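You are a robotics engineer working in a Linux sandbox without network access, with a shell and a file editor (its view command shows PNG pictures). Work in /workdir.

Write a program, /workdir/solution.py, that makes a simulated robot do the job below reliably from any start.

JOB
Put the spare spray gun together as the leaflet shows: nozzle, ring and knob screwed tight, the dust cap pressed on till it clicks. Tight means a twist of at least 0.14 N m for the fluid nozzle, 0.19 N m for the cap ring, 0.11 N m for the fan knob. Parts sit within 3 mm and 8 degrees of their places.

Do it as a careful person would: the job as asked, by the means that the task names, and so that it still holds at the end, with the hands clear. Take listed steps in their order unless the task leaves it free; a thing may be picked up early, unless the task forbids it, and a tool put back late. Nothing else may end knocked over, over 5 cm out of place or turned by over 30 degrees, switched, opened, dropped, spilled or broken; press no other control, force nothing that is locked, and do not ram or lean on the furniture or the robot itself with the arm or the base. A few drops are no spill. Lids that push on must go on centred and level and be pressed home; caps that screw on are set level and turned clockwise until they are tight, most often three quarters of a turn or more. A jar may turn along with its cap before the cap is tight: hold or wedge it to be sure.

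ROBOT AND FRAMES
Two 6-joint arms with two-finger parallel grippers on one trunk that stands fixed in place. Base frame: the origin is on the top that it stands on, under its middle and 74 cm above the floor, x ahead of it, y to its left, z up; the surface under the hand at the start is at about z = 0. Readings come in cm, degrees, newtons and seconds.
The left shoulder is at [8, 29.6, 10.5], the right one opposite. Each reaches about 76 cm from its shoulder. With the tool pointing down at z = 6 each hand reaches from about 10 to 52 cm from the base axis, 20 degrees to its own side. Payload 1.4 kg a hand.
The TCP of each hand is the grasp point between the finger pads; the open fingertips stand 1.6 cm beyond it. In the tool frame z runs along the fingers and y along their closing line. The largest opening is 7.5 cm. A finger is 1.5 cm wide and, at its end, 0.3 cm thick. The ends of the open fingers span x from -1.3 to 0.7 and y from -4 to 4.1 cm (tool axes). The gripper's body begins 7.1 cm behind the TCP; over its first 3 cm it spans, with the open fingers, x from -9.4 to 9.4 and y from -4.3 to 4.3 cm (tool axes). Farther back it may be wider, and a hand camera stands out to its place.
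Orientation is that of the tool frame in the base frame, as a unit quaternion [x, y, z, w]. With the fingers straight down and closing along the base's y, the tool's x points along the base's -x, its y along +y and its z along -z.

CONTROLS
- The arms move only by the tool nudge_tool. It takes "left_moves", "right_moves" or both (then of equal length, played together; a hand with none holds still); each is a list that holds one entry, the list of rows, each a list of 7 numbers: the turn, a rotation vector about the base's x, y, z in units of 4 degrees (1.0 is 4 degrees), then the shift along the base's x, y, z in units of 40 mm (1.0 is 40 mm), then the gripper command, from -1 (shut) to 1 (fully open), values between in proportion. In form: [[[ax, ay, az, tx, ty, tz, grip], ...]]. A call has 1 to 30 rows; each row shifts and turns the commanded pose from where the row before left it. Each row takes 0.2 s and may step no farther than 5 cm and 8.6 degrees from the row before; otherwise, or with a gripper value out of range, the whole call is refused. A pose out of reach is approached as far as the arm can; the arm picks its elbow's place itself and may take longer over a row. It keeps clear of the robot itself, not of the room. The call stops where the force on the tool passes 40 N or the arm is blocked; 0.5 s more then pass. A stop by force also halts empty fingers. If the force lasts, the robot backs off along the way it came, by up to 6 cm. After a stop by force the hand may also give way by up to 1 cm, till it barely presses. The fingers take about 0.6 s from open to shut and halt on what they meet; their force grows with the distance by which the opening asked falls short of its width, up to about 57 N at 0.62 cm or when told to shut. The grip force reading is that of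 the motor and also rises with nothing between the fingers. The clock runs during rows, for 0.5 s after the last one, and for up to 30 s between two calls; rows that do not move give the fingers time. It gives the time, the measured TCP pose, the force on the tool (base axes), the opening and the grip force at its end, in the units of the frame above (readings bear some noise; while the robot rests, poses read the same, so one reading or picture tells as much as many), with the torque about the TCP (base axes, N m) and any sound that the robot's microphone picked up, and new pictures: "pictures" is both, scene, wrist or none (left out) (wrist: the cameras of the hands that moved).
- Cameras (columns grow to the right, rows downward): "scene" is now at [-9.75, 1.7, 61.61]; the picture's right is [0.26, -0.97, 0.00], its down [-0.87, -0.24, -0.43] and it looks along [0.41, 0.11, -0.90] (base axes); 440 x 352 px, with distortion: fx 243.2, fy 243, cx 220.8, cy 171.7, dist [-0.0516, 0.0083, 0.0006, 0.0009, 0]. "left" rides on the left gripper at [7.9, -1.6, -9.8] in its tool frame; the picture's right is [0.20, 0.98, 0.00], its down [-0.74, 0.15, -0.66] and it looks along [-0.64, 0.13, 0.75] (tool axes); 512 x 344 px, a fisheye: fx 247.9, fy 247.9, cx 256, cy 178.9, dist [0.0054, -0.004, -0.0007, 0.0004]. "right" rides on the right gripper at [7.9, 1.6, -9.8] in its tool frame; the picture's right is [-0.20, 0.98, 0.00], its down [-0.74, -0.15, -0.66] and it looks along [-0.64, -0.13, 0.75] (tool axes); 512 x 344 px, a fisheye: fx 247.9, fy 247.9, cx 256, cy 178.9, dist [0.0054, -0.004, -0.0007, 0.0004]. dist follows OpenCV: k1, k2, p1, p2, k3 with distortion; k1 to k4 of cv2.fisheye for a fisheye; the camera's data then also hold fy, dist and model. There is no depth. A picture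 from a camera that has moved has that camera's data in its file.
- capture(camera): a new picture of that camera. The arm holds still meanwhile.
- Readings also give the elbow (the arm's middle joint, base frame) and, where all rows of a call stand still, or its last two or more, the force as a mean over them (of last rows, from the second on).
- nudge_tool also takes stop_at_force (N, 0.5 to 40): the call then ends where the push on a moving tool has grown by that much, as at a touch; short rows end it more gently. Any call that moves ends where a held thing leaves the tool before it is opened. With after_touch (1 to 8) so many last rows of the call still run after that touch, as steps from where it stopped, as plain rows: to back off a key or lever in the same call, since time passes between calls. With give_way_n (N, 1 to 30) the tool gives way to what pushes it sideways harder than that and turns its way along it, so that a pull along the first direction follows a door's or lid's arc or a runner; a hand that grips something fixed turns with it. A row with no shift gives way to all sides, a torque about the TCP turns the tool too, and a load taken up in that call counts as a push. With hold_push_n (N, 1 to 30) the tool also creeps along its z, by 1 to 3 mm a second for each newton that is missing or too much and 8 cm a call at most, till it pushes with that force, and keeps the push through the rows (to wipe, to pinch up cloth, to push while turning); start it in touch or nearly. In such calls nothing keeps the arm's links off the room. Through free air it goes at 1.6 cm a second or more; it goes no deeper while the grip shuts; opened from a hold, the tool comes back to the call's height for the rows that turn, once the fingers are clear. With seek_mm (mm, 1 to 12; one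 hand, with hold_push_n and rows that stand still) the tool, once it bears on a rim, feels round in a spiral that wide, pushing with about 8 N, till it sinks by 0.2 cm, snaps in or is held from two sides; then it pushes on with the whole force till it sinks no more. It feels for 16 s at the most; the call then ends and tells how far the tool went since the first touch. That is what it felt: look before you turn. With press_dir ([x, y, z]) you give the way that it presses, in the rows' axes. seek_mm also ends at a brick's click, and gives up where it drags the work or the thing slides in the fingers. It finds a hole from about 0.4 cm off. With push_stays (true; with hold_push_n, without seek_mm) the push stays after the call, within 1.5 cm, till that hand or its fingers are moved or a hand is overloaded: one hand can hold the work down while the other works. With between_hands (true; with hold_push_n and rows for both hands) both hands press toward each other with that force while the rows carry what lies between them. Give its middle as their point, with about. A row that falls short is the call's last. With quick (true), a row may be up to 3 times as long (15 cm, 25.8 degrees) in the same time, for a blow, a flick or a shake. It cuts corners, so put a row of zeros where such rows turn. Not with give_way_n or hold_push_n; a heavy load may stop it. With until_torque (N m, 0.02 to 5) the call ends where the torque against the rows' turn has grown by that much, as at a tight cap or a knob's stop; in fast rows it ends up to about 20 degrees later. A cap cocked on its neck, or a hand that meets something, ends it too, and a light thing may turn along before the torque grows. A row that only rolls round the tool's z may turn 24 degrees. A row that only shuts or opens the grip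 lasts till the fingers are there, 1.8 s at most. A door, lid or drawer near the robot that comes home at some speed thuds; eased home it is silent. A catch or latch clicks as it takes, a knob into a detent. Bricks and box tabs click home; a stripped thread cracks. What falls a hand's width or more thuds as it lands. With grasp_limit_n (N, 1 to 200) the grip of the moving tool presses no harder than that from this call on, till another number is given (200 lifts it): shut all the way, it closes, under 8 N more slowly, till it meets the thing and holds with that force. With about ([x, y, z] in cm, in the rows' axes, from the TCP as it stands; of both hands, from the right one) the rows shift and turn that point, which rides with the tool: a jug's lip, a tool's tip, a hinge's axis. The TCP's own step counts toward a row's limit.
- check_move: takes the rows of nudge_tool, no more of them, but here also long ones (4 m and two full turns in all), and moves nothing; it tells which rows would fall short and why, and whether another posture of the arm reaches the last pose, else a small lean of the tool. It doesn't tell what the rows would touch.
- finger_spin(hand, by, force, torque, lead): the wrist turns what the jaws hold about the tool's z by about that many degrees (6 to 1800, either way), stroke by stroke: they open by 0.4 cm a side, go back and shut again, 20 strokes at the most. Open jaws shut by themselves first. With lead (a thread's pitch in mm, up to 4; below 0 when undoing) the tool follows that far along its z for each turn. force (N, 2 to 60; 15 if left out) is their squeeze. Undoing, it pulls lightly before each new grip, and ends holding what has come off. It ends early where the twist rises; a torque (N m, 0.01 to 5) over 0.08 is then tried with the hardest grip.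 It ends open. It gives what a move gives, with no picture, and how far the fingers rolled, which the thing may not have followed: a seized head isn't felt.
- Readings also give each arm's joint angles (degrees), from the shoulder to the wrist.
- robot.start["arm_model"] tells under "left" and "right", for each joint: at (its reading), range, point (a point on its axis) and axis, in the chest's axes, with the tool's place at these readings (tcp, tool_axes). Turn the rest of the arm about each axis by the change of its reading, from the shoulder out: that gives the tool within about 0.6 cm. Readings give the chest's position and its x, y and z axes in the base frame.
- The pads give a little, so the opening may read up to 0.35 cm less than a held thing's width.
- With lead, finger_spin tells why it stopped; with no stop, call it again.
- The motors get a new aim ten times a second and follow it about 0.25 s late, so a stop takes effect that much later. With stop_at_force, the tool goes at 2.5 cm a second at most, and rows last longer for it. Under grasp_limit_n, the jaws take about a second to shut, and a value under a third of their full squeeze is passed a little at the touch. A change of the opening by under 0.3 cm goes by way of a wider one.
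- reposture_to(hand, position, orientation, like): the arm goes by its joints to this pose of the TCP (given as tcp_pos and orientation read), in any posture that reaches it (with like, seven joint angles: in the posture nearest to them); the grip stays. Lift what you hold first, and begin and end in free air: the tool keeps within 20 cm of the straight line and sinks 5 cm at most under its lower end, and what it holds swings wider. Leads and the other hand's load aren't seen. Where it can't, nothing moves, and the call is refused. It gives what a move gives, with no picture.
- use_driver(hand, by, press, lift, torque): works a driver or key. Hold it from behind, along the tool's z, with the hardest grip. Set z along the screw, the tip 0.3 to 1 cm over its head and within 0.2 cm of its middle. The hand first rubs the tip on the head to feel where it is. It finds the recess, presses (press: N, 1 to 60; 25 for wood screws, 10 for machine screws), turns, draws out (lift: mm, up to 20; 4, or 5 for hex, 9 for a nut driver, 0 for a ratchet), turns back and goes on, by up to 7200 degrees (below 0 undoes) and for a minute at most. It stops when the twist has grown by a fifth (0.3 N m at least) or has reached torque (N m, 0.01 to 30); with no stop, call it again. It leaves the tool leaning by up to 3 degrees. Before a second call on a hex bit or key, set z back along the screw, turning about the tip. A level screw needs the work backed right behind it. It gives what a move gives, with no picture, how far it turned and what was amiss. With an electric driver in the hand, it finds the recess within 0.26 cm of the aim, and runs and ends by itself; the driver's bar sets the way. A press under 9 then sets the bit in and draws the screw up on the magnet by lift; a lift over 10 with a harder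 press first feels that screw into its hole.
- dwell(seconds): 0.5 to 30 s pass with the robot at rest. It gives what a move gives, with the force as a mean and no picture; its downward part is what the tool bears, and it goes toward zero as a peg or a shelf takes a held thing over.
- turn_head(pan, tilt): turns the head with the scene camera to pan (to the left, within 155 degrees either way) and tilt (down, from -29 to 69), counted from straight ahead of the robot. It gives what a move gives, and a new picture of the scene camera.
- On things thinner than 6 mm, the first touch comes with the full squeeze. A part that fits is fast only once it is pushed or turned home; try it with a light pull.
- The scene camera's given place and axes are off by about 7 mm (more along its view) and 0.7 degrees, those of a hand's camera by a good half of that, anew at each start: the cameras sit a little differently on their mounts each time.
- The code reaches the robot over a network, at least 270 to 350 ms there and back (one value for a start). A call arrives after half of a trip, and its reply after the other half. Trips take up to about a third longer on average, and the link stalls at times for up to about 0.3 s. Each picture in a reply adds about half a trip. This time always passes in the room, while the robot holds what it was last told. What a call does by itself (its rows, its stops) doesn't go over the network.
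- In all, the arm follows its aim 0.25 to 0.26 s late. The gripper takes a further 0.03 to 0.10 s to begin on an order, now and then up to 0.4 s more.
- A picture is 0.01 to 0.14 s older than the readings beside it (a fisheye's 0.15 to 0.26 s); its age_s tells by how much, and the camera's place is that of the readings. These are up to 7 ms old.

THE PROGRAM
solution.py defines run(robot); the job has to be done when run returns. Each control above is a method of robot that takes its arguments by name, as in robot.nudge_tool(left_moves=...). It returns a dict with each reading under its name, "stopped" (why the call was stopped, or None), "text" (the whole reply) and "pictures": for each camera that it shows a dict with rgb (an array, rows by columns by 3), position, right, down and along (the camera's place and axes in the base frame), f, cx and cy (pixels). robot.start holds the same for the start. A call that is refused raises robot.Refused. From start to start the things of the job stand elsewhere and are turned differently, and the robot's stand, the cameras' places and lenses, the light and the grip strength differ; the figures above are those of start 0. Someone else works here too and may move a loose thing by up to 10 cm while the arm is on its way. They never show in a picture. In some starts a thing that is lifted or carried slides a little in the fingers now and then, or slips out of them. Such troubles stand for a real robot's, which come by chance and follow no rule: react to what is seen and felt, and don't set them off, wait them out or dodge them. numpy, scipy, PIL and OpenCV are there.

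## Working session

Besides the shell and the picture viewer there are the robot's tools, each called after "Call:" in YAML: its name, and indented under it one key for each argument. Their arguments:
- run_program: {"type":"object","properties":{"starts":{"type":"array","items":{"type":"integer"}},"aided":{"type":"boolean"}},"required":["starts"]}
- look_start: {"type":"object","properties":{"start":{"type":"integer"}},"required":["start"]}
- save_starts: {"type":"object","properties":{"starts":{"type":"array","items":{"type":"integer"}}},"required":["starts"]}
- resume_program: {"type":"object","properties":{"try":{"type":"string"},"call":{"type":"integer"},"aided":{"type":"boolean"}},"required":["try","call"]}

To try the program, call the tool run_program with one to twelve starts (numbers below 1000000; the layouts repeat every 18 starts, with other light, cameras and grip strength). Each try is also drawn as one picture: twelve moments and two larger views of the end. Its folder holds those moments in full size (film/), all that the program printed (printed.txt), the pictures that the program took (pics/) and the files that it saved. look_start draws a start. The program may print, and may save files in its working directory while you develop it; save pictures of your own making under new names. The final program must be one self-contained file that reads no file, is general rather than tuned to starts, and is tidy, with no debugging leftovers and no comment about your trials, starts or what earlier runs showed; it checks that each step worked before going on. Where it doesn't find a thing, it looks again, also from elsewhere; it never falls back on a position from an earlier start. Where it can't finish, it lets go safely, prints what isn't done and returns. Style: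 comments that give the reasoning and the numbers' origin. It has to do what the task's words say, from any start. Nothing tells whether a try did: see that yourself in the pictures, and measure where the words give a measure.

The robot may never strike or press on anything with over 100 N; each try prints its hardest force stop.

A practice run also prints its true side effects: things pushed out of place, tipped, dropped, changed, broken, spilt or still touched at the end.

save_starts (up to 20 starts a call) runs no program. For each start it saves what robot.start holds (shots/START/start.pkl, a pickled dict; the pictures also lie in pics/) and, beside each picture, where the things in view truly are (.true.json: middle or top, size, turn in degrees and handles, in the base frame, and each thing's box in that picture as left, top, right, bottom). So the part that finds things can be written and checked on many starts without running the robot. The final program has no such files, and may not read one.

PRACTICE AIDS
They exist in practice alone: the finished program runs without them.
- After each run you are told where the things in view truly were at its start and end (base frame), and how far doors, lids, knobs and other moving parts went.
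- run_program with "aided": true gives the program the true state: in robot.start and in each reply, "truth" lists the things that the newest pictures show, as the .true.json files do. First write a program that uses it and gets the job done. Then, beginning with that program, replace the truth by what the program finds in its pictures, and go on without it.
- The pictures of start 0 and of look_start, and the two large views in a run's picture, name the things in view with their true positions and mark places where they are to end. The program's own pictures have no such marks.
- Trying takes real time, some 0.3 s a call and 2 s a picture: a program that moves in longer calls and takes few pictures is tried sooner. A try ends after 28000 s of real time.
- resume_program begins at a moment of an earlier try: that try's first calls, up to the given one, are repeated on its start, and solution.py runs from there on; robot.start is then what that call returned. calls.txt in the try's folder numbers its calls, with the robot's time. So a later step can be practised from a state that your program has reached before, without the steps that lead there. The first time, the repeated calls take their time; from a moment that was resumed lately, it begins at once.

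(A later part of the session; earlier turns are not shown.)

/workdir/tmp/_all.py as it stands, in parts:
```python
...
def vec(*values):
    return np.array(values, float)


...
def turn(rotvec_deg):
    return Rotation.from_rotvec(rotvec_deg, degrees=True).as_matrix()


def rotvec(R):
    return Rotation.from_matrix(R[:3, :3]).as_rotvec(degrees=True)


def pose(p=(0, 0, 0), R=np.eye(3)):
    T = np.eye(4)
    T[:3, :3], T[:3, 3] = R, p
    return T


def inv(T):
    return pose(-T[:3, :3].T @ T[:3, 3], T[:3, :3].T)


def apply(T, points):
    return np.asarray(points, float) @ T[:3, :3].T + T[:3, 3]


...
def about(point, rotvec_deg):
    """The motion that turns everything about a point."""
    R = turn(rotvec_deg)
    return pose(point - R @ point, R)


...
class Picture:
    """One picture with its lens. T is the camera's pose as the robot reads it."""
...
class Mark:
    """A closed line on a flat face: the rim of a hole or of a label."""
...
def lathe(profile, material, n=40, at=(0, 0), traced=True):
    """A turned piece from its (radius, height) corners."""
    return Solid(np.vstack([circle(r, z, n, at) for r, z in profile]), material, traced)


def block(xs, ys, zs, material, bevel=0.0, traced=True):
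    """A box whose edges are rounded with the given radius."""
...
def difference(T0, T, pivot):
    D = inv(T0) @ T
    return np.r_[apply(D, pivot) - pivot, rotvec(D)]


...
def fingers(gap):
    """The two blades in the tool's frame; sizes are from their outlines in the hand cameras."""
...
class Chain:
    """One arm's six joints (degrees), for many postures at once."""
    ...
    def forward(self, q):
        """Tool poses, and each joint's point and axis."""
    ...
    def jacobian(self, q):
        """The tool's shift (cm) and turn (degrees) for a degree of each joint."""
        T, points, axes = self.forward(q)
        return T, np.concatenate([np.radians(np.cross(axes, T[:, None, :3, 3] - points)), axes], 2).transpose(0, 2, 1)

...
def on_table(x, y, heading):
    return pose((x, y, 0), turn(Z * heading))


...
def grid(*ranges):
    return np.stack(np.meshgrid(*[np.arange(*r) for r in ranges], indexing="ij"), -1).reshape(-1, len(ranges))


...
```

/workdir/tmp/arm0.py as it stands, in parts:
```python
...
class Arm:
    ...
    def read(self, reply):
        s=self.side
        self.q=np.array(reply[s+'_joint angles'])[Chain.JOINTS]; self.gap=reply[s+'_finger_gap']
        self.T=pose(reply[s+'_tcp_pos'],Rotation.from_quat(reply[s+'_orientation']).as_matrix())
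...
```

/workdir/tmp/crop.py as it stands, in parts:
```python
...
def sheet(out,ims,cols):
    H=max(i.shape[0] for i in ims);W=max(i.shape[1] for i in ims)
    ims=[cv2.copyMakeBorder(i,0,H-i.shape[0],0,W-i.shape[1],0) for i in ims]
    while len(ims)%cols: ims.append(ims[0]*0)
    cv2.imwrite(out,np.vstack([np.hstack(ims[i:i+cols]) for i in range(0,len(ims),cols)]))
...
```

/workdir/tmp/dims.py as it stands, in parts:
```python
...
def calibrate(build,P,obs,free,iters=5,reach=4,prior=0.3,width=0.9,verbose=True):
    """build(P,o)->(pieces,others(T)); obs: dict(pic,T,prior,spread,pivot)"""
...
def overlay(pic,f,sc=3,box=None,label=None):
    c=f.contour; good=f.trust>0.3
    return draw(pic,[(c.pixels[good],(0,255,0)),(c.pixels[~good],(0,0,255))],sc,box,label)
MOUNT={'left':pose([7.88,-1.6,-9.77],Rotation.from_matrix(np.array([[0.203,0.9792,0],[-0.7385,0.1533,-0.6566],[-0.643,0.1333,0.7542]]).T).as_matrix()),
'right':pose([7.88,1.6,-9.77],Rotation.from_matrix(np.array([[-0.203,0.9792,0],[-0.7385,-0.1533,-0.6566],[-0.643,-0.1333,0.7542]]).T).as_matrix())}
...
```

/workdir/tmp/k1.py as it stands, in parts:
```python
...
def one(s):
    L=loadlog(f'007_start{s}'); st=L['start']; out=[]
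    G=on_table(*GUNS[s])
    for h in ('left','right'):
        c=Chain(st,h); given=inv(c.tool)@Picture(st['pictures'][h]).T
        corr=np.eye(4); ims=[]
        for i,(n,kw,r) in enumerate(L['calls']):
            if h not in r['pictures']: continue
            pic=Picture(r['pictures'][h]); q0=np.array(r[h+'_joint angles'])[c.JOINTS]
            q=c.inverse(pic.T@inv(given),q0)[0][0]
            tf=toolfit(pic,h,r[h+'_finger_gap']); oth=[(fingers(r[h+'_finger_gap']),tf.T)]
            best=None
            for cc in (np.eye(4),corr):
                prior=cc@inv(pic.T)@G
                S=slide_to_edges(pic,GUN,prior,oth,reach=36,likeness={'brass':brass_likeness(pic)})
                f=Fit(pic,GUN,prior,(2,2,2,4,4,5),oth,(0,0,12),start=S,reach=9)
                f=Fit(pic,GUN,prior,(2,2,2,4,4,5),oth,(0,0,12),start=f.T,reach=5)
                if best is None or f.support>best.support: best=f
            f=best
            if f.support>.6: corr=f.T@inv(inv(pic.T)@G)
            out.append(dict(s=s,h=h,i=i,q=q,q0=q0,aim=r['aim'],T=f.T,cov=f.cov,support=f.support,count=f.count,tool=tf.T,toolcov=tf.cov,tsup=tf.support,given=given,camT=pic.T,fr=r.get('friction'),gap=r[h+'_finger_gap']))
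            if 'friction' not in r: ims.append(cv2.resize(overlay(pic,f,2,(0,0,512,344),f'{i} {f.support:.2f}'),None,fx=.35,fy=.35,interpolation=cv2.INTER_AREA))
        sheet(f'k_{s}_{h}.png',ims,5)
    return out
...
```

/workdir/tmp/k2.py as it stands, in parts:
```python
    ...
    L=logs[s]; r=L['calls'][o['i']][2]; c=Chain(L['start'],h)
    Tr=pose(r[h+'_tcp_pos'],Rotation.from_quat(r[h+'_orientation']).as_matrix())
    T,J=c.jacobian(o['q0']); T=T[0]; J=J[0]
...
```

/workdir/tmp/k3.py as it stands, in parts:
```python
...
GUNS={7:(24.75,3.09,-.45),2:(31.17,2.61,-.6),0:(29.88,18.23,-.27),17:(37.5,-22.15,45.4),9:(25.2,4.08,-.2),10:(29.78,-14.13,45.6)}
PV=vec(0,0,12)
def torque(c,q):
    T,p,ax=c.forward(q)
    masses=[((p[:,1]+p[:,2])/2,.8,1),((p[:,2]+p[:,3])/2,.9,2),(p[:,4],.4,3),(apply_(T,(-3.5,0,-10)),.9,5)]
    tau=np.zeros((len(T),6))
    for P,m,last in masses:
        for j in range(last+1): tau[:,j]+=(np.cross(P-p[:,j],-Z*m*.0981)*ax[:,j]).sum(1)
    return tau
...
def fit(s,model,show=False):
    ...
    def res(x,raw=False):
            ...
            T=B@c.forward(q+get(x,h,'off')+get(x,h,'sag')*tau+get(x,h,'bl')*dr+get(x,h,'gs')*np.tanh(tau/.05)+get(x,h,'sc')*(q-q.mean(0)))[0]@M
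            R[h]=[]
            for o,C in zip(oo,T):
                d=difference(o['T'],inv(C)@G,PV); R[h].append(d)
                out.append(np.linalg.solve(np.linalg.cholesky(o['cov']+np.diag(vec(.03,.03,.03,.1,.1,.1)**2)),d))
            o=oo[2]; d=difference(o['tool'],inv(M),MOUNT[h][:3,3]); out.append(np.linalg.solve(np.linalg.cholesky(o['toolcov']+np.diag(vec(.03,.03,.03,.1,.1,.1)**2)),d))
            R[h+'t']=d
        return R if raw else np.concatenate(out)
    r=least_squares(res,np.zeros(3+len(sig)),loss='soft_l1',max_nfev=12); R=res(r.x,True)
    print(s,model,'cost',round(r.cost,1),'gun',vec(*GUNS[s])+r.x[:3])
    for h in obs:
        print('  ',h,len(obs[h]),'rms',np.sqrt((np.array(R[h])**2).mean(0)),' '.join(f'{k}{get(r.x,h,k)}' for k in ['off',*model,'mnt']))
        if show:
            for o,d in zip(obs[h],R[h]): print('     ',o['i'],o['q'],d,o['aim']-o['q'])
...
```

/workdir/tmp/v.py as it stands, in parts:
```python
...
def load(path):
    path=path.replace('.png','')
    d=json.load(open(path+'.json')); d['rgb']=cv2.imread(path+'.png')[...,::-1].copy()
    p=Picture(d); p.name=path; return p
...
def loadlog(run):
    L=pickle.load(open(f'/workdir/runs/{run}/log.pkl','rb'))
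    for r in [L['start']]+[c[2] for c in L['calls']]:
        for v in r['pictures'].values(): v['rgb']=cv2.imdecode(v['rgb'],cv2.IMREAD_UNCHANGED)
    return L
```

```bash
cd /workdir/tmp; python - <<'EOF'
s=open('k3.py').read()
s=s.replace("r=least_squares(res,np.zeros(3+len(sig)),loss='soft_l1',max_nfev=12); R=res(r.x,True)",
"""x=np.zeros(3+len(sig))
    for it in range(3):
        r0=res(x); J=np.stack([(res(x+1e-4*e)-r0)/1e-4 for e in np.eye(len(x))],1); d=np.zeros(len(x))
        for k in range(8):
            w=1/np.sqrt(1+((r0+J@d)/1.5)**2) if k else np.ones(len(r0)); w[:len(x)]=1
            d=-np.linalg.solve((J.T*w)@J,J.T@(w*r0))
        x=x+d
    r=type('r',(),dict(x=x,cost=(np.sqrt(1+res(x)**2)-1).sum())); R=res(x,True)""")
open('k3.py','w').write(s)
EOF
export OMP_NUM_THREADS=1; time python k3.py
```

```text
7 () cost 228.4 gun [26.83  4.15 -0.49]
   left 32 rms [0.07 0.08 0.07 0.25 0.23 0.17] off[ 1.03  0.04 -0.02 -3.33  1.79 -1.83] mnt[-0.16  0.39  0.08]
   right 28 rms [0.08 0.07 0.07 0.2  0.17 0.13] off[-0.46  0.47 -0.32 -1.72 -0.87  1.69] mnt[0.19 0.24 0.62]
7 ('sag',) cost 218.7 gun [26.81  4.16 -0.49]
   left 32 rms [0.07 0.08 0.06 0.23 0.27 0.16] off[ 0.98 -0.33 -1.49 -3.13  1.72 -1.88] sag[ 0.    0.07  0.3  -0.11  0.45  0.07] mnt[-0.18  0.36  0.14]
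   right 28 rms [0.08 0.07 0.06 0.19 0.17 0.14] off[-0.49  0.15 -1.84 -1.62 -0.96  1.58] sag[0.   0.05 0.31 0.06 1.   0.06] mnt[0.23 0.23 0.68]
7 ('sag', 'bl') cost 153.5 gun [26.81  4.1  -0.46]
   left 32 rms [0.05 0.06 0.06 0.22 0.27 0.13] off[ 1.16 -0.18 -1.44 -3.08  1.79 -1.72] sag[ 0.    0.06  0.26 -0.15  0.7   0.04] bl[-0.18 -0.04 -0.03 -0.04 -0.05 -0.09] mnt[-0.17  0.36  0.16]
   right 28 rms [0.06 0.06 0.06 0.19 0.18 0.12] off[-0.55  0.09 -2.07 -1.52 -1.03  1.46] sag[ 0.    0.06  0.36 -0.01  1.06  0.04] bl[-0.22 -0.01 -0.02 -0.02 -0.09 -0.02] mnt[0.24 0.22 0.67]
7 ('sag', 'gs') cost 208.1 gun [26.75  4.16 -0.55]
   left 32 rms [0.07 0.07 0.06 0.23 0.29 0.16] off[ 1.07 -0.38 -1.31 -2.75  1.72 -1.87] sag[ 0.    0.08  0.29 -0.04  0.13  0.05] gs[ 0.   -0.04 -0.15 -0.31  0.15  0.91] mnt[-0.19  0.35  0.16]
   right 28 rms [0.07 0.06 0.06 0.19 0.18 0.15] off[-0.39  0.09 -1.69 -1.35 -0.93  1.66] sag[ 0.    0.06  0.31  0.19 -0.75  0.03] gs[ 0.    0.01 -0.19 -0.15  0.42  0.61] mnt[0.25 0.21 0.74]
7 ('sag', 'bl', 'gs', 'base', 'sc') cost 79.6 gun [26.64  4.05 -0.56]
   left 32 rms [0.03 0.04 0.03 0.13 0.12 0.13] off[ 0.81 -0.05 -0.89 -2.59  1.45 -1.49] sag[ 0.    0.07  0.15 -0.21  0.07  0.03] bl[-0.18 -0.04 -0.03 -0.02 -0.03 -0.03] gs[ 0.   -0.01 -0.1  -0.29 -0.09  0.62] base[ 0.33 -0.86] sc[ 0.01  0.    0.   -0.01 -0.01  0.  ] mnt[0.02 0.34 0.2 ]
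   right 28 rms [0.05 0.05 0.04 0.21 0.13 0.12] off[-0.88 -0.32 -0.52 -1.34 -1.24  1.95] sag[ 0.    0.13  0.11 -0.04 -0.03  0.02] bl[-0.21 -0.02 -0.02 -0.01 -0.1  -0.03] gs[ 0.   -0.04 -0.06 -0.15  0.21  0.47] base[-0.29 -0.76] sc[ 0.01 -0.01 -0.   -0.01  0.01  0.  ] mnt[0.06 0.25 0.68]
2 () cost 199.8 gun [31.56  3.26 -1.94]
   left 29 rms [0.05 0.07 0.04 0.19 0.15 0.16] off[ 1.63 -0.08  0.22 -4.48  0.25  2.31] mnt[-0.2   0.89 -0.41]
   right 30 rms [0.09 0.08 0.06 0.09 0.14 0.18] off[-2.15  0.02  0.26  0.3  -1.24  0.58] mnt[ 0.28 -0.29  0.12]
2 ('sag',) cost 189.6 gun [31.51  3.39 -1.87]
   left 29 rms [0.05 0.07 0.03 0.14 0.18 0.15] off[ 1.54 -0.7  -1.33 -3.98  0.21  2.28] sag[ 0.    0.07  0.31 -0.1   1.81  0.06] mnt[-0.2   0.79 -0.29]
   right 30 rms [0.09 0.08 0.06 0.11 0.13 0.18] off[-2.03  0.05 -0.07  0.17 -1.29  0.58] sag[0.   0.01 0.06 0.19 0.27 0.04] mnt[ 0.32 -0.28  0.15]
2 ('sag', 'bl') cost 117.9 gun [31.51  3.31 -2.05]
   left 29 rms [0.04 0.05 0.02 0.15 0.17 0.17] off[ 1.63 -0.42 -1.49 -3.95  0.22  2.25] sag[ 0.    0.06  0.31 -0.2   1.23  0.02] bl[-0.15  0.01  0.01 -0.02 -0.07  0.03] mnt[-0.17  0.79 -0.33]
   right 30 rms [0.05 0.06 0.06 0.1  0.13 0.14] off[-2.11 -0.05  0.28  0.09 -1.3   0.67] sag[0.   0.02 0.01 0.2  0.58 0.  ] bl[-0.23 -0.03 -0.02 -0.01 -0.01 -0.03] mnt[ 0.33 -0.27  0.08]
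2 ('sag', 'gs') cost 175.7 gun [31.5   3.3  -1.92]
   left 29 rms [0.05 0.07 0.03 0.14 0.18 0.15] off[ 1.64 -0.5  -1.12 -4.22  0.21  2.3 ] sag[0.   0.06 0.28 0.03 1.43 0.04] gs[ 0.   -0.06 -0.12  0.21  0.12  0.81] mnt[-0.22  0.8  -0.26]
   right 30 rms [0.07 0.07 0.06 0.1  0.13 0.18] off[-2.09 -0.12  0.12 -0.65 -1.22  0.53] sag[ 0.    0.02  0.03  0.31 -0.52  0.02] gs[ 0.   -0.01  0.01  0.97  0.36  0.44] mnt[ 0.34 -0.29  0.19]
2 ('sag', 'bl', 'gs', 'base', 'sc') cost 87.1 gun [31.48  3.47 -1.92]
   left 29 rms [0.04 0.04 0.03 0.15 0.18 0.18] off[ 1.29 -0.63 -0.33 -4.03  0.07  2.28] sag[0.   0.18 0.01 0.17 0.54 0.  ] bl[-0.14 -0.01  0.   -0.   -0.06  0.01] gs[ 0.   -0.07 -0.04  0.43  0.12  0.08] base[-0.08 -0.41] sc[-0.   -0.    0.01 -0.   -0.01  0.  ] mnt[-0.11  0.63 -0.23]
   right 30 rms [0.04 0.05 0.04 0.06 0.1  0.14] off[-2.31 -1.2  -0.57 -0.2  -1.57  0.66] sag[ 0.    0.26  0.11  0.34 -0.3   0.01] bl[-0.21 -0.03 -0.02 -0.02  0.   -0.02] gs[ 0.   -0.13 -0.06  0.51  0.05  0.28] base[-0.4  -0.37] sc[-0.   -0.02  0.    0.   -0.01 -0.  ] mnt[ 0.26 -0.29  0.14]
9 () cost 232.6 gun [26.42  4.13 -0.78]
   left 32 rms [0.08 0.08 0.1  0.26 0.27 0.19] off[ 1.23  0.19 -0.18 -2.5   2.52 -0.67] mnt[-0.94  0.05 -0.53]
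   right 27 rms [0.09 0.06 0.06 0.16 0.18 0.21] off[-0.36  0.54 -0.43 -0.4   0.14  2.46] mnt[ 0.16  0.25 -0.18]
9 ('sag',) cost 210.3 gun [26.44  4.06 -0.82]
   left 32 rms [0.08 0.08 0.07 0.22 0.32 0.17] off[ 1.28 -0.06 -4.76 -1.88  2.52 -0.61] sag[ 0.    0.08  0.88 -0.36  1.26  0.05] mnt[-0.93 -0.03 -0.38]
   right 27 rms [0.08 0.06 0.06 0.13 0.16 0.21] off[-0.44 -0.09 -1.6  -0.44  0.19  2.4 ] sag[0.   0.08 0.26 0.3  1.17 0.04] mnt[ 0.17  0.23 -0.09]
9 ('sag', 'bl') cost 150.8 gun [26.46  4.13 -0.55]
   left 32 rms [0.07 0.06 0.07 0.22 0.31 0.15] off[ 1.26 -0.21 -4.34 -1.82  2.57 -0.46] sag[ 0.    0.09  0.8  -0.36  1.41  0.03] bl[-0.17  0.    0.01 -0.03 -0.06 -0.06] mnt[-0.93 -0.04 -0.36]
   right 27 rms [0.06 0.04 0.05 0.13 0.15 0.17] off[-0.54  0.25 -1.65 -0.54  0.14  2.23] sag[0.   0.06 0.23 0.27 0.71 0.02] bl[-0.2  -0.02 -0.01 -0.01 -0.08 -0.04] mnt[ 0.15  0.24 -0.16]
9 ('sag', 'gs') cost 196.6 gun [26.41  4.03 -0.85]
   left 32 rms [0.07 0.08 0.07 0.22 0.31 0.17] off[ 1.34 -1.37 -3.28 -1.64  2.51 -0.59] sag[ 0.    0.03  0.6  -0.04  0.    0.02] gs[ 0.    1.6  -0.36 -0.18  0.34  0.36] mnt[-0.95 -0.09 -0.32]
   right 27 rms [0.07 0.06 0.06 0.12 0.16 0.22] off[-0.4  -0.12 -1.18 -0.33  0.22  2.45] sag[0.   0.08 0.2  0.41 0.48 0.03] gs[ 0.   -0.01 -0.13 -0.04  0.2   0.54] mnt[ 0.17  0.21 -0.06]
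9 ('sag', 'bl', 'gs', 'base', 'sc') cost 87.5 gun [26.36  4.11 -0.73]
   left 32 rms [0.06 0.06 0.04 0.2  0.17 0.16] off[ 0.85 -0.98 -1.61 -1.69  2.27 -0.46] sag[ 0.    0.03  0.23  0.05  0.86 -0.  ] bl[-0.13 -0.03 -0.01 -0.04 -0.06 -0.04] gs[ 0.    1.56 -0.18 -0.19  0.17 -0.08] base[ 0.08 -0.93] sc[-0.    0.   -0.   -0.01 -0.   -0.  ] mnt[-0.75 -0.07 -0.27]
   right 27 rms [0.04 0.03 0.03 0.07 0.11 0.17] off[-0.94  0.3  -0.47 -0.47 -0.2   2.54] sag[0.   0.05 0.   0.46 0.58 0.01] bl[-0.19 -0.02 -0.01 -0.02 -0.07 -0.02] gs[ 0.    0.03 -0.05 -0.05  0.1   0.21] base[-0.31 -0.68] sc[-0.01 -0.    0.    0.   -0.    0.  ] mnt[ 0.02  0.24 -0.14]
10 () cost 252.5 gun [ 29.22 -14.4   44.72]
   left 23 rms [0.12 0.07 0.1  0.27 0.21 0.26] off[ 0.52  0.36 -0.25  0.88  1.09  2.15] mnt[ 0.16 -0.48 -0.22]
   right 32 rms [0.06 0.07 0.08 0.27 0.19 0.17] off[-0.63 -0.33  0.97 -0.01 -2.17  2.57] mnt[ 0.3  -0.46 -0.59]
10 ('sag',) cost 211.9 gun [ 29.19 -13.88  45.27]
   left 23 rms [0.11 0.06 0.08 0.24 0.12 0.25] off[ 0.25 -2.52  3.09 -0.1   1.11  2.31] sag[ 0.    0.19 -0.26  0.6   3.03  0.04] mnt[ 0.07 -0.48 -0.14]
   right 32 rms [0.04 0.07 0.06 0.3  0.18 0.17] off[ 0.14  0.2  -1.74  0.11 -2.26  2.64] sag[ 0.   -0.03  0.45  0.01  0.52  0.03] mnt[ 0.39 -0.54 -0.46]
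10 ('sag', 'bl') cost 166.7 gun [ 29.24 -13.94  45.37]
   left 23 rms [0.08 0.05 0.07 0.22 0.1  0.23] off[ 0.25 -2.18  3.22 -0.09  1.11  2.45] sag[ 0.    0.16 -0.33  0.49  2.22  0.03] bl[-0.21 -0.04 -0.01 -0.03 -0.11 -0.06] mnt[ 0.09 -0.47 -0.16]
   right 32 rms [0.04 0.06 0.06 0.29 0.18 0.18] off[-0.03  0.24 -1.73  0.13 -2.25  2.44] sag[ 0.   -0.03  0.45 -0.06  0.29  0.02] bl[-0.18 -0.01 -0.02 -0.02 -0.06 -0.04] mnt[ 0.36 -0.53 -0.47]
10 ('sag', 'gs') cost 197.0 gun [ 29.2  -13.82  45.35]
   left 23 rms [0.1  0.06 0.08 0.25 0.15 0.25] off[ 0.16 -2.51  3.03 -0.12  1.03  2.22] sag[ 0.    0.2  -0.28  0.7   0.27  0.02] gs[ 0.   -0.28  0.34 -0.01  0.43  0.44] mnt[ 0.04 -0.49 -0.11]
   right 32 rms [0.04 0.06 0.06 0.26 0.19 0.17] off[ 0.28  0.45 -2.63  0.21 -2.2   2.64] sag[ 0.    0.01  0.67  0.05 -0.55  0.01] gs[ 0.   -0.24 -0.29  0.03  0.28  0.13] mnt[ 0.39 -0.56 -0.41]
10 ('sag', 'bl', 'gs', 'base', 'sc') cost 92.5 gun [ 29.07 -13.87  45.36]
   left 23 rms [0.07 0.05 0.06 0.23 0.12 0.18] off[-0.06 -1.45  3.62 -0.1   0.64  2.34] sag[ 0.    0.08 -0.39  0.43  0.08  0.01] bl[-0.22 -0.05  0.02 -0.03 -0.11 -0.04] gs[ 0.   -0.16  0.4  -0.01  0.31  0.18] base[ 0.01 -0.66] sc[ 0.01  0.01 -0.   -0.01  0.    0.01] mnt[ 0.09 -0.47 -0.11]
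   right 32 rms [0.02 0.05 0.02 0.1  0.11 0.11] off[-0.67  0.69 -1.18 -0.16 -2.75  2.39] sag[0.   0.16 0.34 0.37 0.41 0.  ] bl[-0.17 -0.02 -0.02 -0.02 -0.06 -0.07] gs[ 0.    0.09 -0.13 -0.03  0.07  0.08] base[-0.21 -1.45] sc[-0.   -0.01  0.01  0.01 -0.   -0.  ] mnt[ 0.21 -0.5  -0.4 ]
real	0m13.219s
user	0m13.128s
sys	0m0.048s
```

```bash
cd /workdir/tmp; cat > k4.py <<'EOF'
from dims import *
O=pickle.load(open('k2.pkl','rb'))
logs={s:loadlog(f'007_start{s}') for s in (7,2,0,17,9,10)}
def gm(P,o=None):
    g=type('g',(),P)
    S=[block((g.px0,g.px1),(g.py0,g.py1),(0,g.pt),'iron',.08),block((g.qx0,g.qx1),(g.qy0,g.qy1),(0,g.qt),'iron',g.qv),
       lathe([(g.nr,g.qt),(g.nr,g.bb)],'black',at=(g.nx,0)),block((g.bx0,g.bx1),(g.by0,g.by1),(g.bb,g.bt),'brass',g.bv),
       lathe([(g.hr,g.bt),(g.hr,g.ht)],'steel'),lathe([(g.pr,g.ht),(g.pr,g.post)],'steel',16),lathe([(g.er,g.post),(g.er,g.tip)],'steel',8,traced=False),
       block((g.ax0,g.ax1),(-g.ay,-2.3),(g.ab,g.at),'steel',g.av),lathe([(g.sr,g.at),(g.sr,g.st)],'steel',12,at=(g.sx,-g.sy)),
       block((2.6,4.2),(-1.9,1.9),(9,12.5),'pipes',traced=False)]
    x=g.bx0-g.lx; S.append(Mark([(x,-g.ly,g.l0),(x,g.ly,g.l0),(x,g.ly,g.l1),(x,-g.ly,g.l1)],-X,'label'))
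    return S,(o or {}).get('others',())
P=dict(px0=-4.5,px1=4.5,py0=-6,py1=6,pt=.6,qx0=-3.2,qx1=3.2,qy0=-3.42,qy1=3.42,qt=4.75,qv=.45,nr=2.1,nx=0,bx0=-2.61,bx1=2.61,by0=-2.61,by1=2.61,bb=7.8,bt=13.2,bv=.33,hr=1.89,ht=15.2,pr=.45,post=17.2,tip=18.3,er=.1,ax0=-1.41,ax1=1.41,ay=8.01,ab=9.2,at=12,av=.25,sy=6.7,sx=0,sr=.29,st=13.2,ly=2,l0=9.9,l1=11.1,lx=.02)
if __name__=='__main__':
    obs=[]
    for o in O:
        if o['fr'] is not None or o['support']<.8: continue
        r=logs[o['s']]['calls'][o['i']][2]
        obs.append(dict(pic=Picture(r['pictures'][o['h']]),T=o['T'],prior=o['T'],spread=(2,2,2,4,4,4),pivot=(0,0,12),others=[(fingers(o['gap']),o['tool'])]))
    print(len(obs))
    free=[k for k in P if k not in('tip','er','bt','ht','lx')]
    P=calibrate(gm,P,obs,free,iters=3,reach=3)
    pickle.dump(P,open('gp.pkl','wb'))
    sheet('a.png',[overlay(o['pic'],o['fit'],3) for o in obs[3::17]][:10],5)
EOF
export OMP_NUM_THREADS=1; time python k4.py
```

```text
194
0 n 194 support 0.948 rms 0.429 step 0.052
1 n 194 support 0.952 rms 0.407 step 0.014
2 n 194 support 0.953 rms 0.318 step 0.014
px0=-4.494(0.012), px1=4.524(0.012), py0=-6.003(0.008), py1=6.036(0.008), pt=0.667(0.011), qx0=-3.204(0.013), qx1=3.220(0.012), qy0=-3.395(0.010), qy1=3.416(0.010), qt=4.745(0.006), qv=0.409(0.019), nr=2.072(0.004), nx=0.005(0.008), bx0=-2.604(0.005), bx1=2.615(0.005), by0=-2.607(0.004), by1=2.609(0.004), bb=7.795(0.006), bv=0.275(0.008), hr=1.890(0.002), pr=0.460(0.003), post=17.212(0.007), ax0=-1.385(0.008), ax1=1.429(0.008), ay=8.054(0.009), ab=9.185(0.009), at=12.011(0.009), av=0.205(0.019), sy=6.696(0.012), sx=0.030(0.011), sr=0.322(0.008), st=13.187(0.013), ly=2.004(0.005), l0=9.911(0.006), l1=11.073(0.006)
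real	2m43.822s
user	2m38.871s
sys	0m4.278s
```

View /workdir/tmp/a.png

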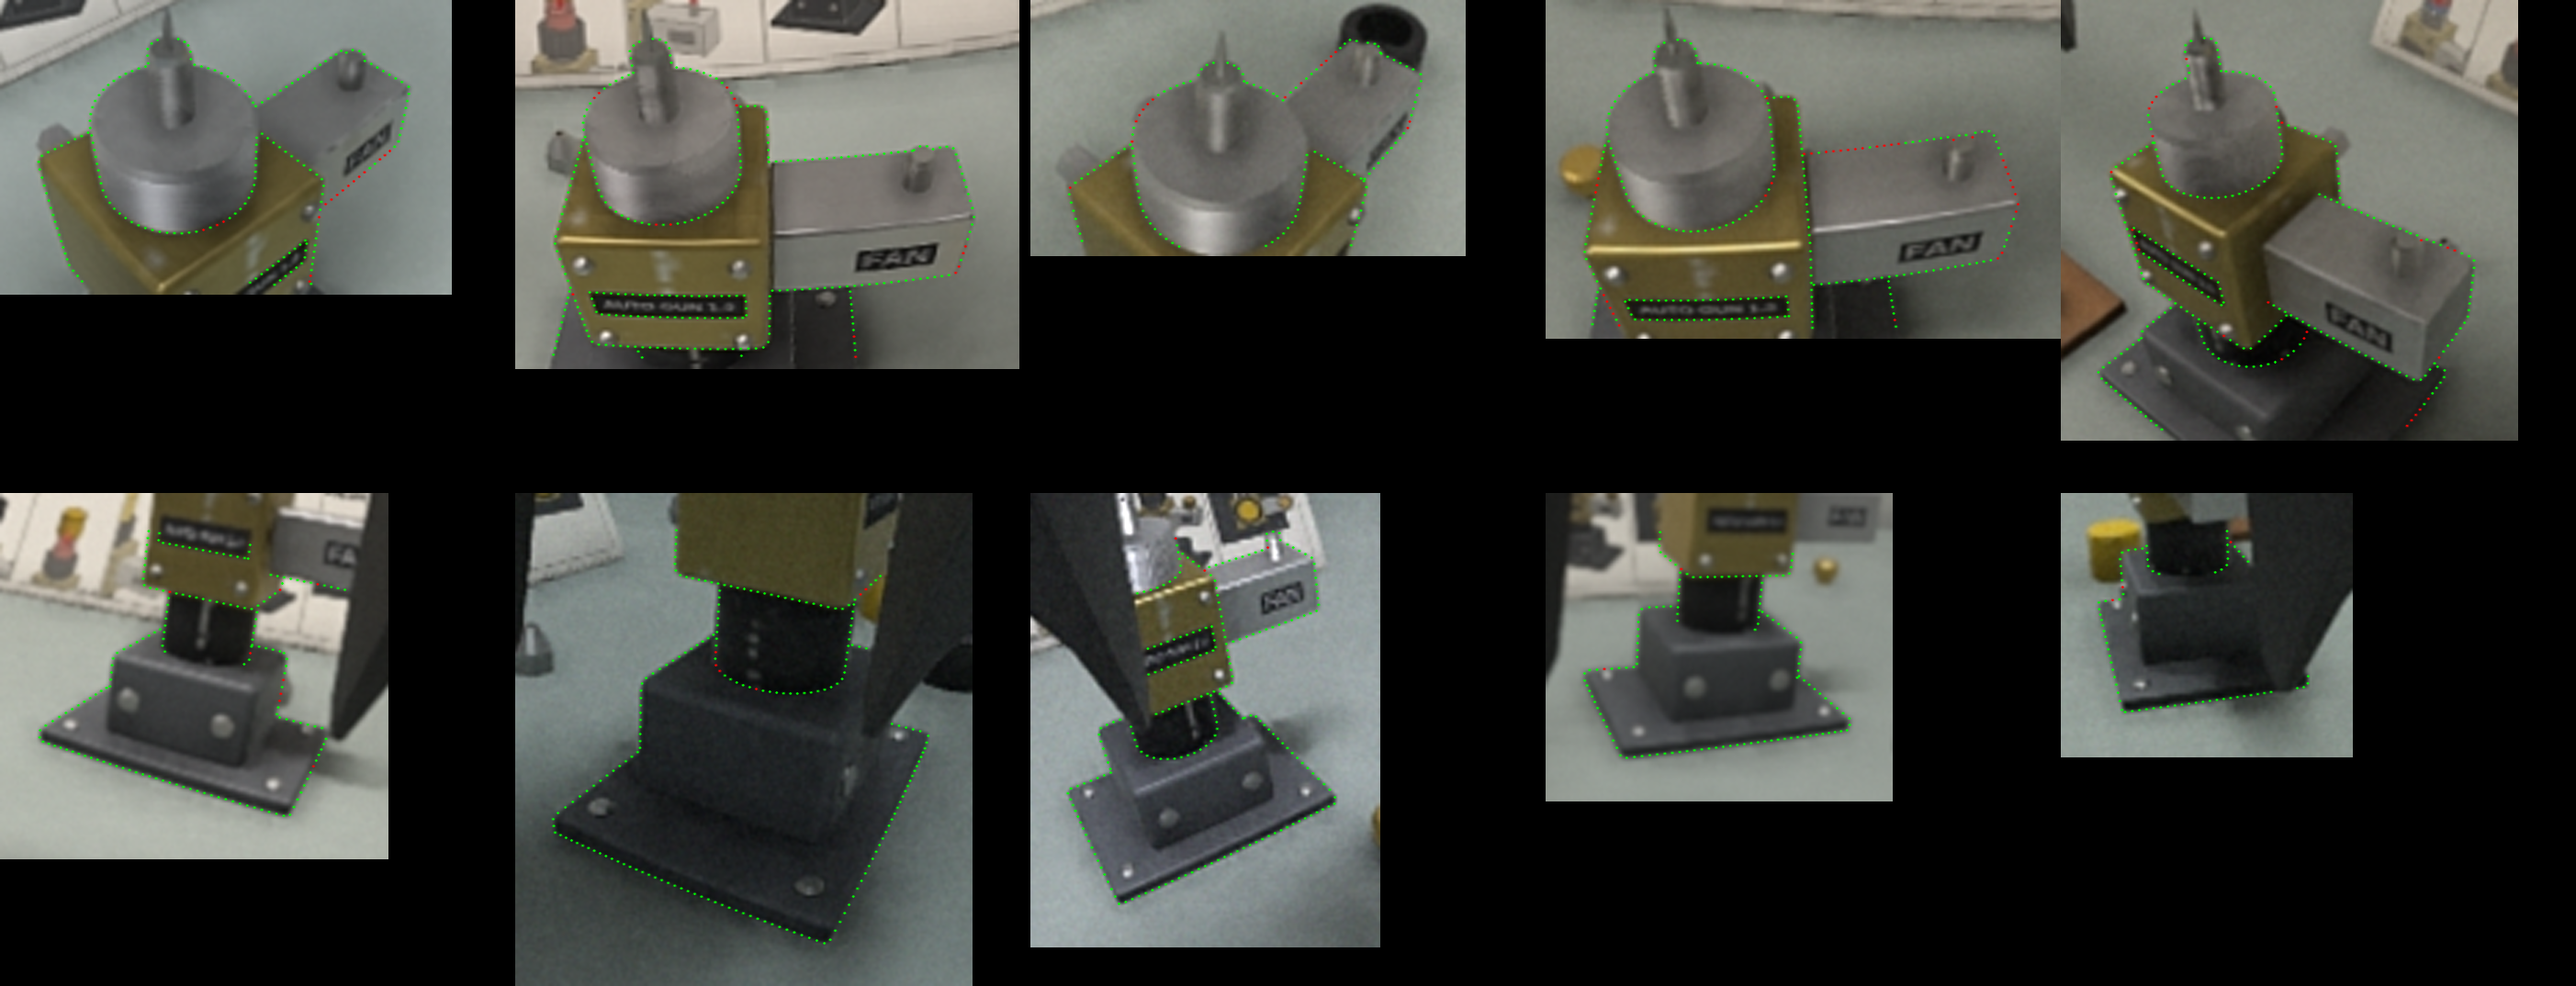

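```bash
cd /workdir/tmp; cat > k5.py <<'EOF'
from dims import *
from k3 import torque,GUNS,PV,O
import copy
TERMS=dict(off=(6,2.5),mnt=(3,.4),mr=(3,.5),sag=(6,.3),bl=(6,.3),gs=(6,.3),base=(2,.5),z=(1,1),xy=(2,1),f=(1,.01),tilt=(12,.5),pts=(18,.3),tcp=(3,.5),tcpr=(2,2))
def fit(s,model,show=False):
    obs={h:[o for o in O if o['s']==s and o['h']==h and o['support']>.75 and o['count']>120] for h in('left','right')}
    idx={}; sig=[]
    for h in obs:
        for k in ('off','mnt','mr',*model):
            n,sd=TERMS[k]; idx[h,k]=slice(3+len(sig),3+len(sig)+n); sig+=[sd]*n
    sig=np.array(sig)
    def get(x,h,k): return x[idx[h,k]] if (h,k) in idx else np.zeros(TERMS[k][0])
    pre={}
    for h,oo in obs.items():
        c=oo[0]['chain']; q=np.array([o['q'] for o in oo]); pre[h]=c,q,torque(c,q),np.clip((np.array([o['aim'] for o in oo])-q)/.2,-1,1)
    def res(x,raw=False):
        G=on_table(*(vec(*GUNS[s])+x[:3])); out=[x[:3]/vec(1,1,2),x[3:]/sig]; R={}
        for h,oo in obs.items():
            c,q,tau,dr=pre[h]
            M=MOUNT[h]@pose(get(x,h,'mnt'),turn(get(x,h,'mr')))
            B=pose(np.r_[get(x,h,'xy'),get(x,h,'z')])@about(c.base,np.r_[get(x,h,'base'),0])
            c=copy.copy(c); c.points=c.points+get(x,h,'pts').reshape(6,3)
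            E=pose(get(x,h,'tcp'),turn(np.r_[get(x,h,'tcpr'),0]))
            T=B@c.forward(q+get(x,h,'off')+get(x,h,'sag')*tau+get(x,h,'bl')*dr+get(x,h,'gs')*np.tanh(tau/.05))[0]@E@M
            R[h]=[]
            for o,C in zip(oo,T):
                V=inv(C)@G; V[:3,3]+=apply(V,PV)*get(x,h,'f')
                d=difference(o['T'],V,PV); R[h].append(d)
                out.append(np.linalg.solve(np.linalg.cholesky(o['cov']+np.diag(vec(.02,.02,.02,.1,.1,.1)**2)),d))
            o=oo[2]; d=difference(o['tool'],inv(M),MOUNT[h][:3,3]); out.append(np.linalg.solve(np.linalg.cholesky(o['toolcov']+np.diag(vec(.03,.03,.03,.1,.1,.1)**2)),d))
            R[h+'t']=d
        return R if raw else np.concatenate(out)
    x=np.zeros(3+len(sig))
    for it in range(3):
        r0=res(x); J=np.stack([(res(x+1e-4*e)-r0)/1e-4 for e in np.eye(len(x))],1); d=np.zeros(len(x))
        for k in range(8):
            w=1/np.sqrt(1+((r0+J@d)/1.5)**2) if k else np.ones(len(r0)); w[:len(x)]=1
            d=-np.linalg.solve((J.T*w)@J,J.T@(w*r0))
        x=x+d
    cost=(np.sqrt(1+res(x)**2)-1).sum(); R=res(x,True)
    print(s,model,'cost',round(cost,1),'gun',vec(*GUNS[s])+x[:3])
    if show:
      for h in obs:
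        print('  ',h,len(obs[h]),'rms',np.sqrt((np.array(R[h])**2).mean(0)),'tool',R[h+'t'],'\n       ',' '.join(f'{k}{get(x,h,k)}' for k in ['off',*model,'mnt','mr']))
if __name__=='__main__':
    for s in (7,2,9,10):
        for m in (('bl',),('bl','z'),('bl','base'),('bl','xy'),('bl','f'),('bl','sag'),('bl','pts'),('bl','tcp'),('bl','tcpr'),('bl','base','sag','z','xy')): fit(s,m,len(m)>3)
EOF
export OMP_NUM_THREADS=1; time python k5.py
```

```text
7 ('bl',) cost 216.7 gun [26.78  4.05 -0.51]
7 ('bl', 'z') cost 211.7 gun [26.79  4.01 -0.56]
7 ('bl', 'base') cost 133.8 gun [26.72  3.97 -0.6 ]
7 ('bl', 'xy') cost 204.6 gun [26.06  3.78 -0.41]
7 ('bl', 'f') cost 214.7 gun [26.77  4.07 -0.5 ]
7 ('bl', 'sag') cost 203.1 gun [26.76  4.09 -0.49]
7 ('bl', 'pts') cost 143.2 gun [26.55  4.17 -0.7 ]
7 ('bl', 'tcp') cost 210.1 gun [26.76  4.02 -0.55]
7 ('bl', 'tcpr') cost 205.4 gun [26.75  4.04 -0.52]
7 ('bl', 'base', 'sag', 'z', 'xy') cost 109.5 gun [26.09  3.77 -0.42]
   left 32 rms [0.03 0.03 0.03 0.14 0.13 0.14] tool [-0.02  0.01  0.01  0.08 -0.    0.04] 
        off[ 0.64  0.23 -1.32 -3.41  1.45 -1.49] bl[-0.15 -0.03 -0.03 -0.02 -0.03 -0.03] base[ 0.53 -0.75] sag[ 0.    0.05  0.22 -0.02  0.39  0.  ] z[0.16] xy[-0.74 -0.11] mnt[0.02 0.33 0.19] mr[-0.02  0.03 -0.01]
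   right 28 rms [0.05 0.04 0.04 0.2  0.13 0.12] tool [ 0.   -0.02  0.01 -0.12  0.09 -0.13] 
        off[-0.81  0.44 -1.49 -1.95 -1.31  1.96] bl[-0.19 -0.01 -0.02 -0.01 -0.1  -0.02] base[-0.44 -0.76] sag[0.   0.03 0.27 0.01 0.27 0.01] z[0.11] xy[-0.6  -0.57] mnt[0.05 0.28 0.65] mr[-0.27 -0.03 -0.02]
2 ('bl',) cost 162.4 gun [31.55  3.26 -2.06]
2 ('bl', 'z') cost 156.8 gun [31.55  3.25 -2.08]
2 ('bl', 'base') cost 150.2 gun [31.55  3.3  -2.03]
2 ('bl', 'xy') cost 158.1 gun [31.35  3.23 -1.42]
2 ('bl', 'f') cost 160.4 gun [31.53  3.26 -2.06]
2 ('bl', 'sag') cost 156.5 gun [31.48  3.29 -2.02]
2 ('bl', 'pts') cost 116.4 gun [31.43  3.3  -1.99]
2 ('bl', 'tcp') cost 142.2 gun [31.54  3.24 -2.15]
2 ('bl', 'tcpr') cost 155.1 gun [31.54  3.26 -2.09]
2 ('bl', 'base', 'sag', 'z', 'xy') cost 127.0 gun [31.4   3.25 -1.4 ]
   left 29 rms [0.04 0.04 0.02 0.15 0.12 0.19] tool [-0.01  0.06  0.04  0.26  0.07  0.11] 
        off[ 0.96 -0.37  0.28 -5.06  0.07  2.42] bl[-0.13  0.01  0.01 -0.01 -0.08  0.02] base[ 0.4  -0.01] sag[0.   0.03 0.07 0.28 0.48 0.  ] z[0.53] xy[-0.45 -0.1 ] mnt[-0.13  0.63 -0.29] mr[-0.07  0.11 -0.23]
   right 30 rms [0.04 0.05 0.04 0.06 0.1  0.16] tool [-0.01 -0.11  0.1  -0.48 -0.26 -0.15] 
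        off[-1.71 -0.21 -0.78  0.12 -1.59  0.72] bl[-0.17 -0.02 -0.02 -0.01 -0.   -0.02] base[-0.57 -0.22] sag[0.   0.04 0.19 0.08 0.24 0.  ] z[0.04] xy[ 0.22 -0.54] mnt[ 0.27 -0.24  0.06] mr[ 0.42 -0.3  -0.02]
9 ('bl',) cost 225.6 gun [26.4   4.11 -0.65]
9 ('bl', 'z') cost 219.8 gun [26.4   4.07 -0.67]
9 ('bl', 'base') cost 164.1 gun [26.4   4.1  -0.71]
9 ('bl', 'xy') cost 225.3 gun [25.98  4.19 -0.28]
9 ('bl', 'f') cost 222.2 gun [26.39  4.11 -0.68]
9 ('bl', 'sag') cost 206.9 gun [26.41  4.14 -0.59]
9 ('bl', 'pts') cost 177.6 gun [26.41  4.21 -0.56]
9 ('bl', 'tcp') cost 206.0 gun [26.39  4.06 -0.7 ]
9 ('bl', 'tcpr') cost 215.9 gun [26.38  4.1  -0.67]
9 ('bl', 'base', 'sag', 'z', 'xy') cost 145.4 gun [25.96  4.17 -0.35]
   left 32 rms [0.06 0.06 0.04 0.19 0.17 0.17] tool [-0.    0.02  0.12  0.1  -0.02  0.02] 
        off[ 0.49  0.11 -2.24 -2.47  2.28 -0.4 ] bl[-0.13 -0.   -0.01 -0.04 -0.07 -0.05] base[ 0.27 -0.84] sag[ 0.    0.09  0.44 -0.06  0.84  0.  ] z[0.15] xy[-0.6  -0.01] mnt[-0.73 -0.   -0.36] mr[ 0.09 -0.14  0.18]
   right 27 rms [0.05 0.04 0.03 0.08 0.1  0.17] tool [-0.06  0.02  0.06  0.04  0.27  0.08] 
        off[-0.54 -0.01 -0.22 -0.52 -0.19  2.58] bl[-0.17 -0.02 -0.   -0.02 -0.06  0.02] base[-0.57 -0.54] sag[ 0.    0.03 -0.02  0.24  0.42  0.  ] z[-0.07] xy[-0.17 -0.08] mnt[ 0.01  0.31 -0.21] mr[-0.18  0.49  0.64]
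10 ('bl',) cost 256.4 gun [ 29.22 -14.36  44.82]
10 ('bl', 'z') cost 251.4 gun [ 29.19 -14.35  44.87]
10 ('bl', 'base') cost 189.8 gun [ 29.1  -14.36  44.7 ]
10 ('bl', 'xy') cost 220.5 gun [ 29.4  -14.23  45.44]
10 ('bl', 'f') cost 249.3 gun [ 29.16 -14.42  44.81]
10 ('bl', 'sag') cost 224.6 gun [ 29.18 -14.    45.24]
10 ('bl', 'pts') cost 171.3 gun [ 29.11 -14.23  45.41]
10 ('bl', 'tcp') cost 235.9 gun [ 29.2  -14.28  44.76]
10 ('bl', 'tcpr') cost 248.0 gun [ 29.19 -14.33  44.81]
10 ('bl', 'base', 'sag', 'z', 'xy') cost 133.7 gun [ 29.41 -14.15  45.48]
   left 23 rms [0.07 0.04 0.06 0.18 0.08 0.19] tool [ 0.02  0.06  0.03  0.4  -0.14  0.17] 
        off[ 0.01 -0.74  0.95 -0.15  0.68  2.45] bl[-0.18 -0.05  0.03 -0.02 -0.13 -0.06] base[ 0.5  -0.37] sag[ 0.    0.08 -0.1   0.35  0.17  0.  ] z[0.09] xy[-0.    0.47] mnt[ 0.04 -0.38 -0.13] mr[0.24 0.44 0.05]
   right 32 rms [0.03 0.05 0.03 0.11 0.11 0.12] tool [-0.01 -0.08  0.03 -0.34  0.   -0.11] 
        off[-0.4   1.21 -1.47 -0.06 -2.78  2.5 ] bl[-0.14 -0.01 -0.01 -0.01 -0.05 -0.06] base[-0.28 -1.35] sag[ 0.   -0.01  0.37  0.03  0.25  0.  ] z[-0.03] xy[ 0.38 -0.44] mnt[ 0.24 -0.48 -0.43] mr[ 0.11 -0.18  0.05]
real	0m26.993s
user	0m26.798s
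sys	0m0.094s
```

```bash
cd /workdir/tmp; cat > k6.py <<'EOF'
from dims import *
import matplotlib; matplotlib.use('Agg'); import matplotlib.pyplot as plt
def precise(c,r,h):
    q0=np.array(r[h+'_joint angles'])[c.JOINTS]
    Tr=pose(r[h+'_tcp_pos'],Rotation.from_quat(r[h+'_orientation']).as_matrix())
    T,J=c.jacobian(q0); T=T[0]; J=J[0]
    e=np.r_[Tr[:3,3]-T[:3,3],rotvec(Tr[:3,:3]@T[:3,:3].T)]
    W=np.diag(1/vec(.006,.006,.006,.035,.035,.035)**2)
    return q0+np.linalg.solve(J.T@W@J+np.eye(6)/.03**2,J.T@W@e)
if __name__=='__main__':
    cases=[(7,'left'),(7,'right'),(2,'left'),(2,'right'),(9,'right'),(0,'left'),(17,'right')]
    fig,ax=plt.subplots(len(cases),6,figsize=(18,16))
    for row,(s,h) in zip(ax,cases):
        L=loadlog(f'007_start{s}'); c=Chain(L['start'],h)
        R=[r for n,kw,r in L['calls'] if 'friction' in r and r['side']==h]
        A=np.array([r['aim'] for r in R]); Q=np.array([precise(c,r,h) for r in R])
        for j in range(6):
            row[j].plot(A[:,j]-A[0,j],Q[:,j]-A[0,j],'.-',lw=.5); row[j].grid(); row[j].plot([-1,1],[-1,1],'k:',lw=.5); row[j].set_title(f'{s} {h} j{j}',fontsize=8)
    plt.tight_layout(); plt.savefig('a.png',dpi=80)
EOF
python k6.py
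```

```text
Traceback (most recent call last):
  File "/workdir/tmp/k6.py", line 2, in <module>
    import matplotlib; matplotlib.use('Agg'); import matplotlib.pyplot as plt
    ^^^^^^^^^^^^^^^^^
ModuleNotFoundError: No module named 'matplotlib'
```

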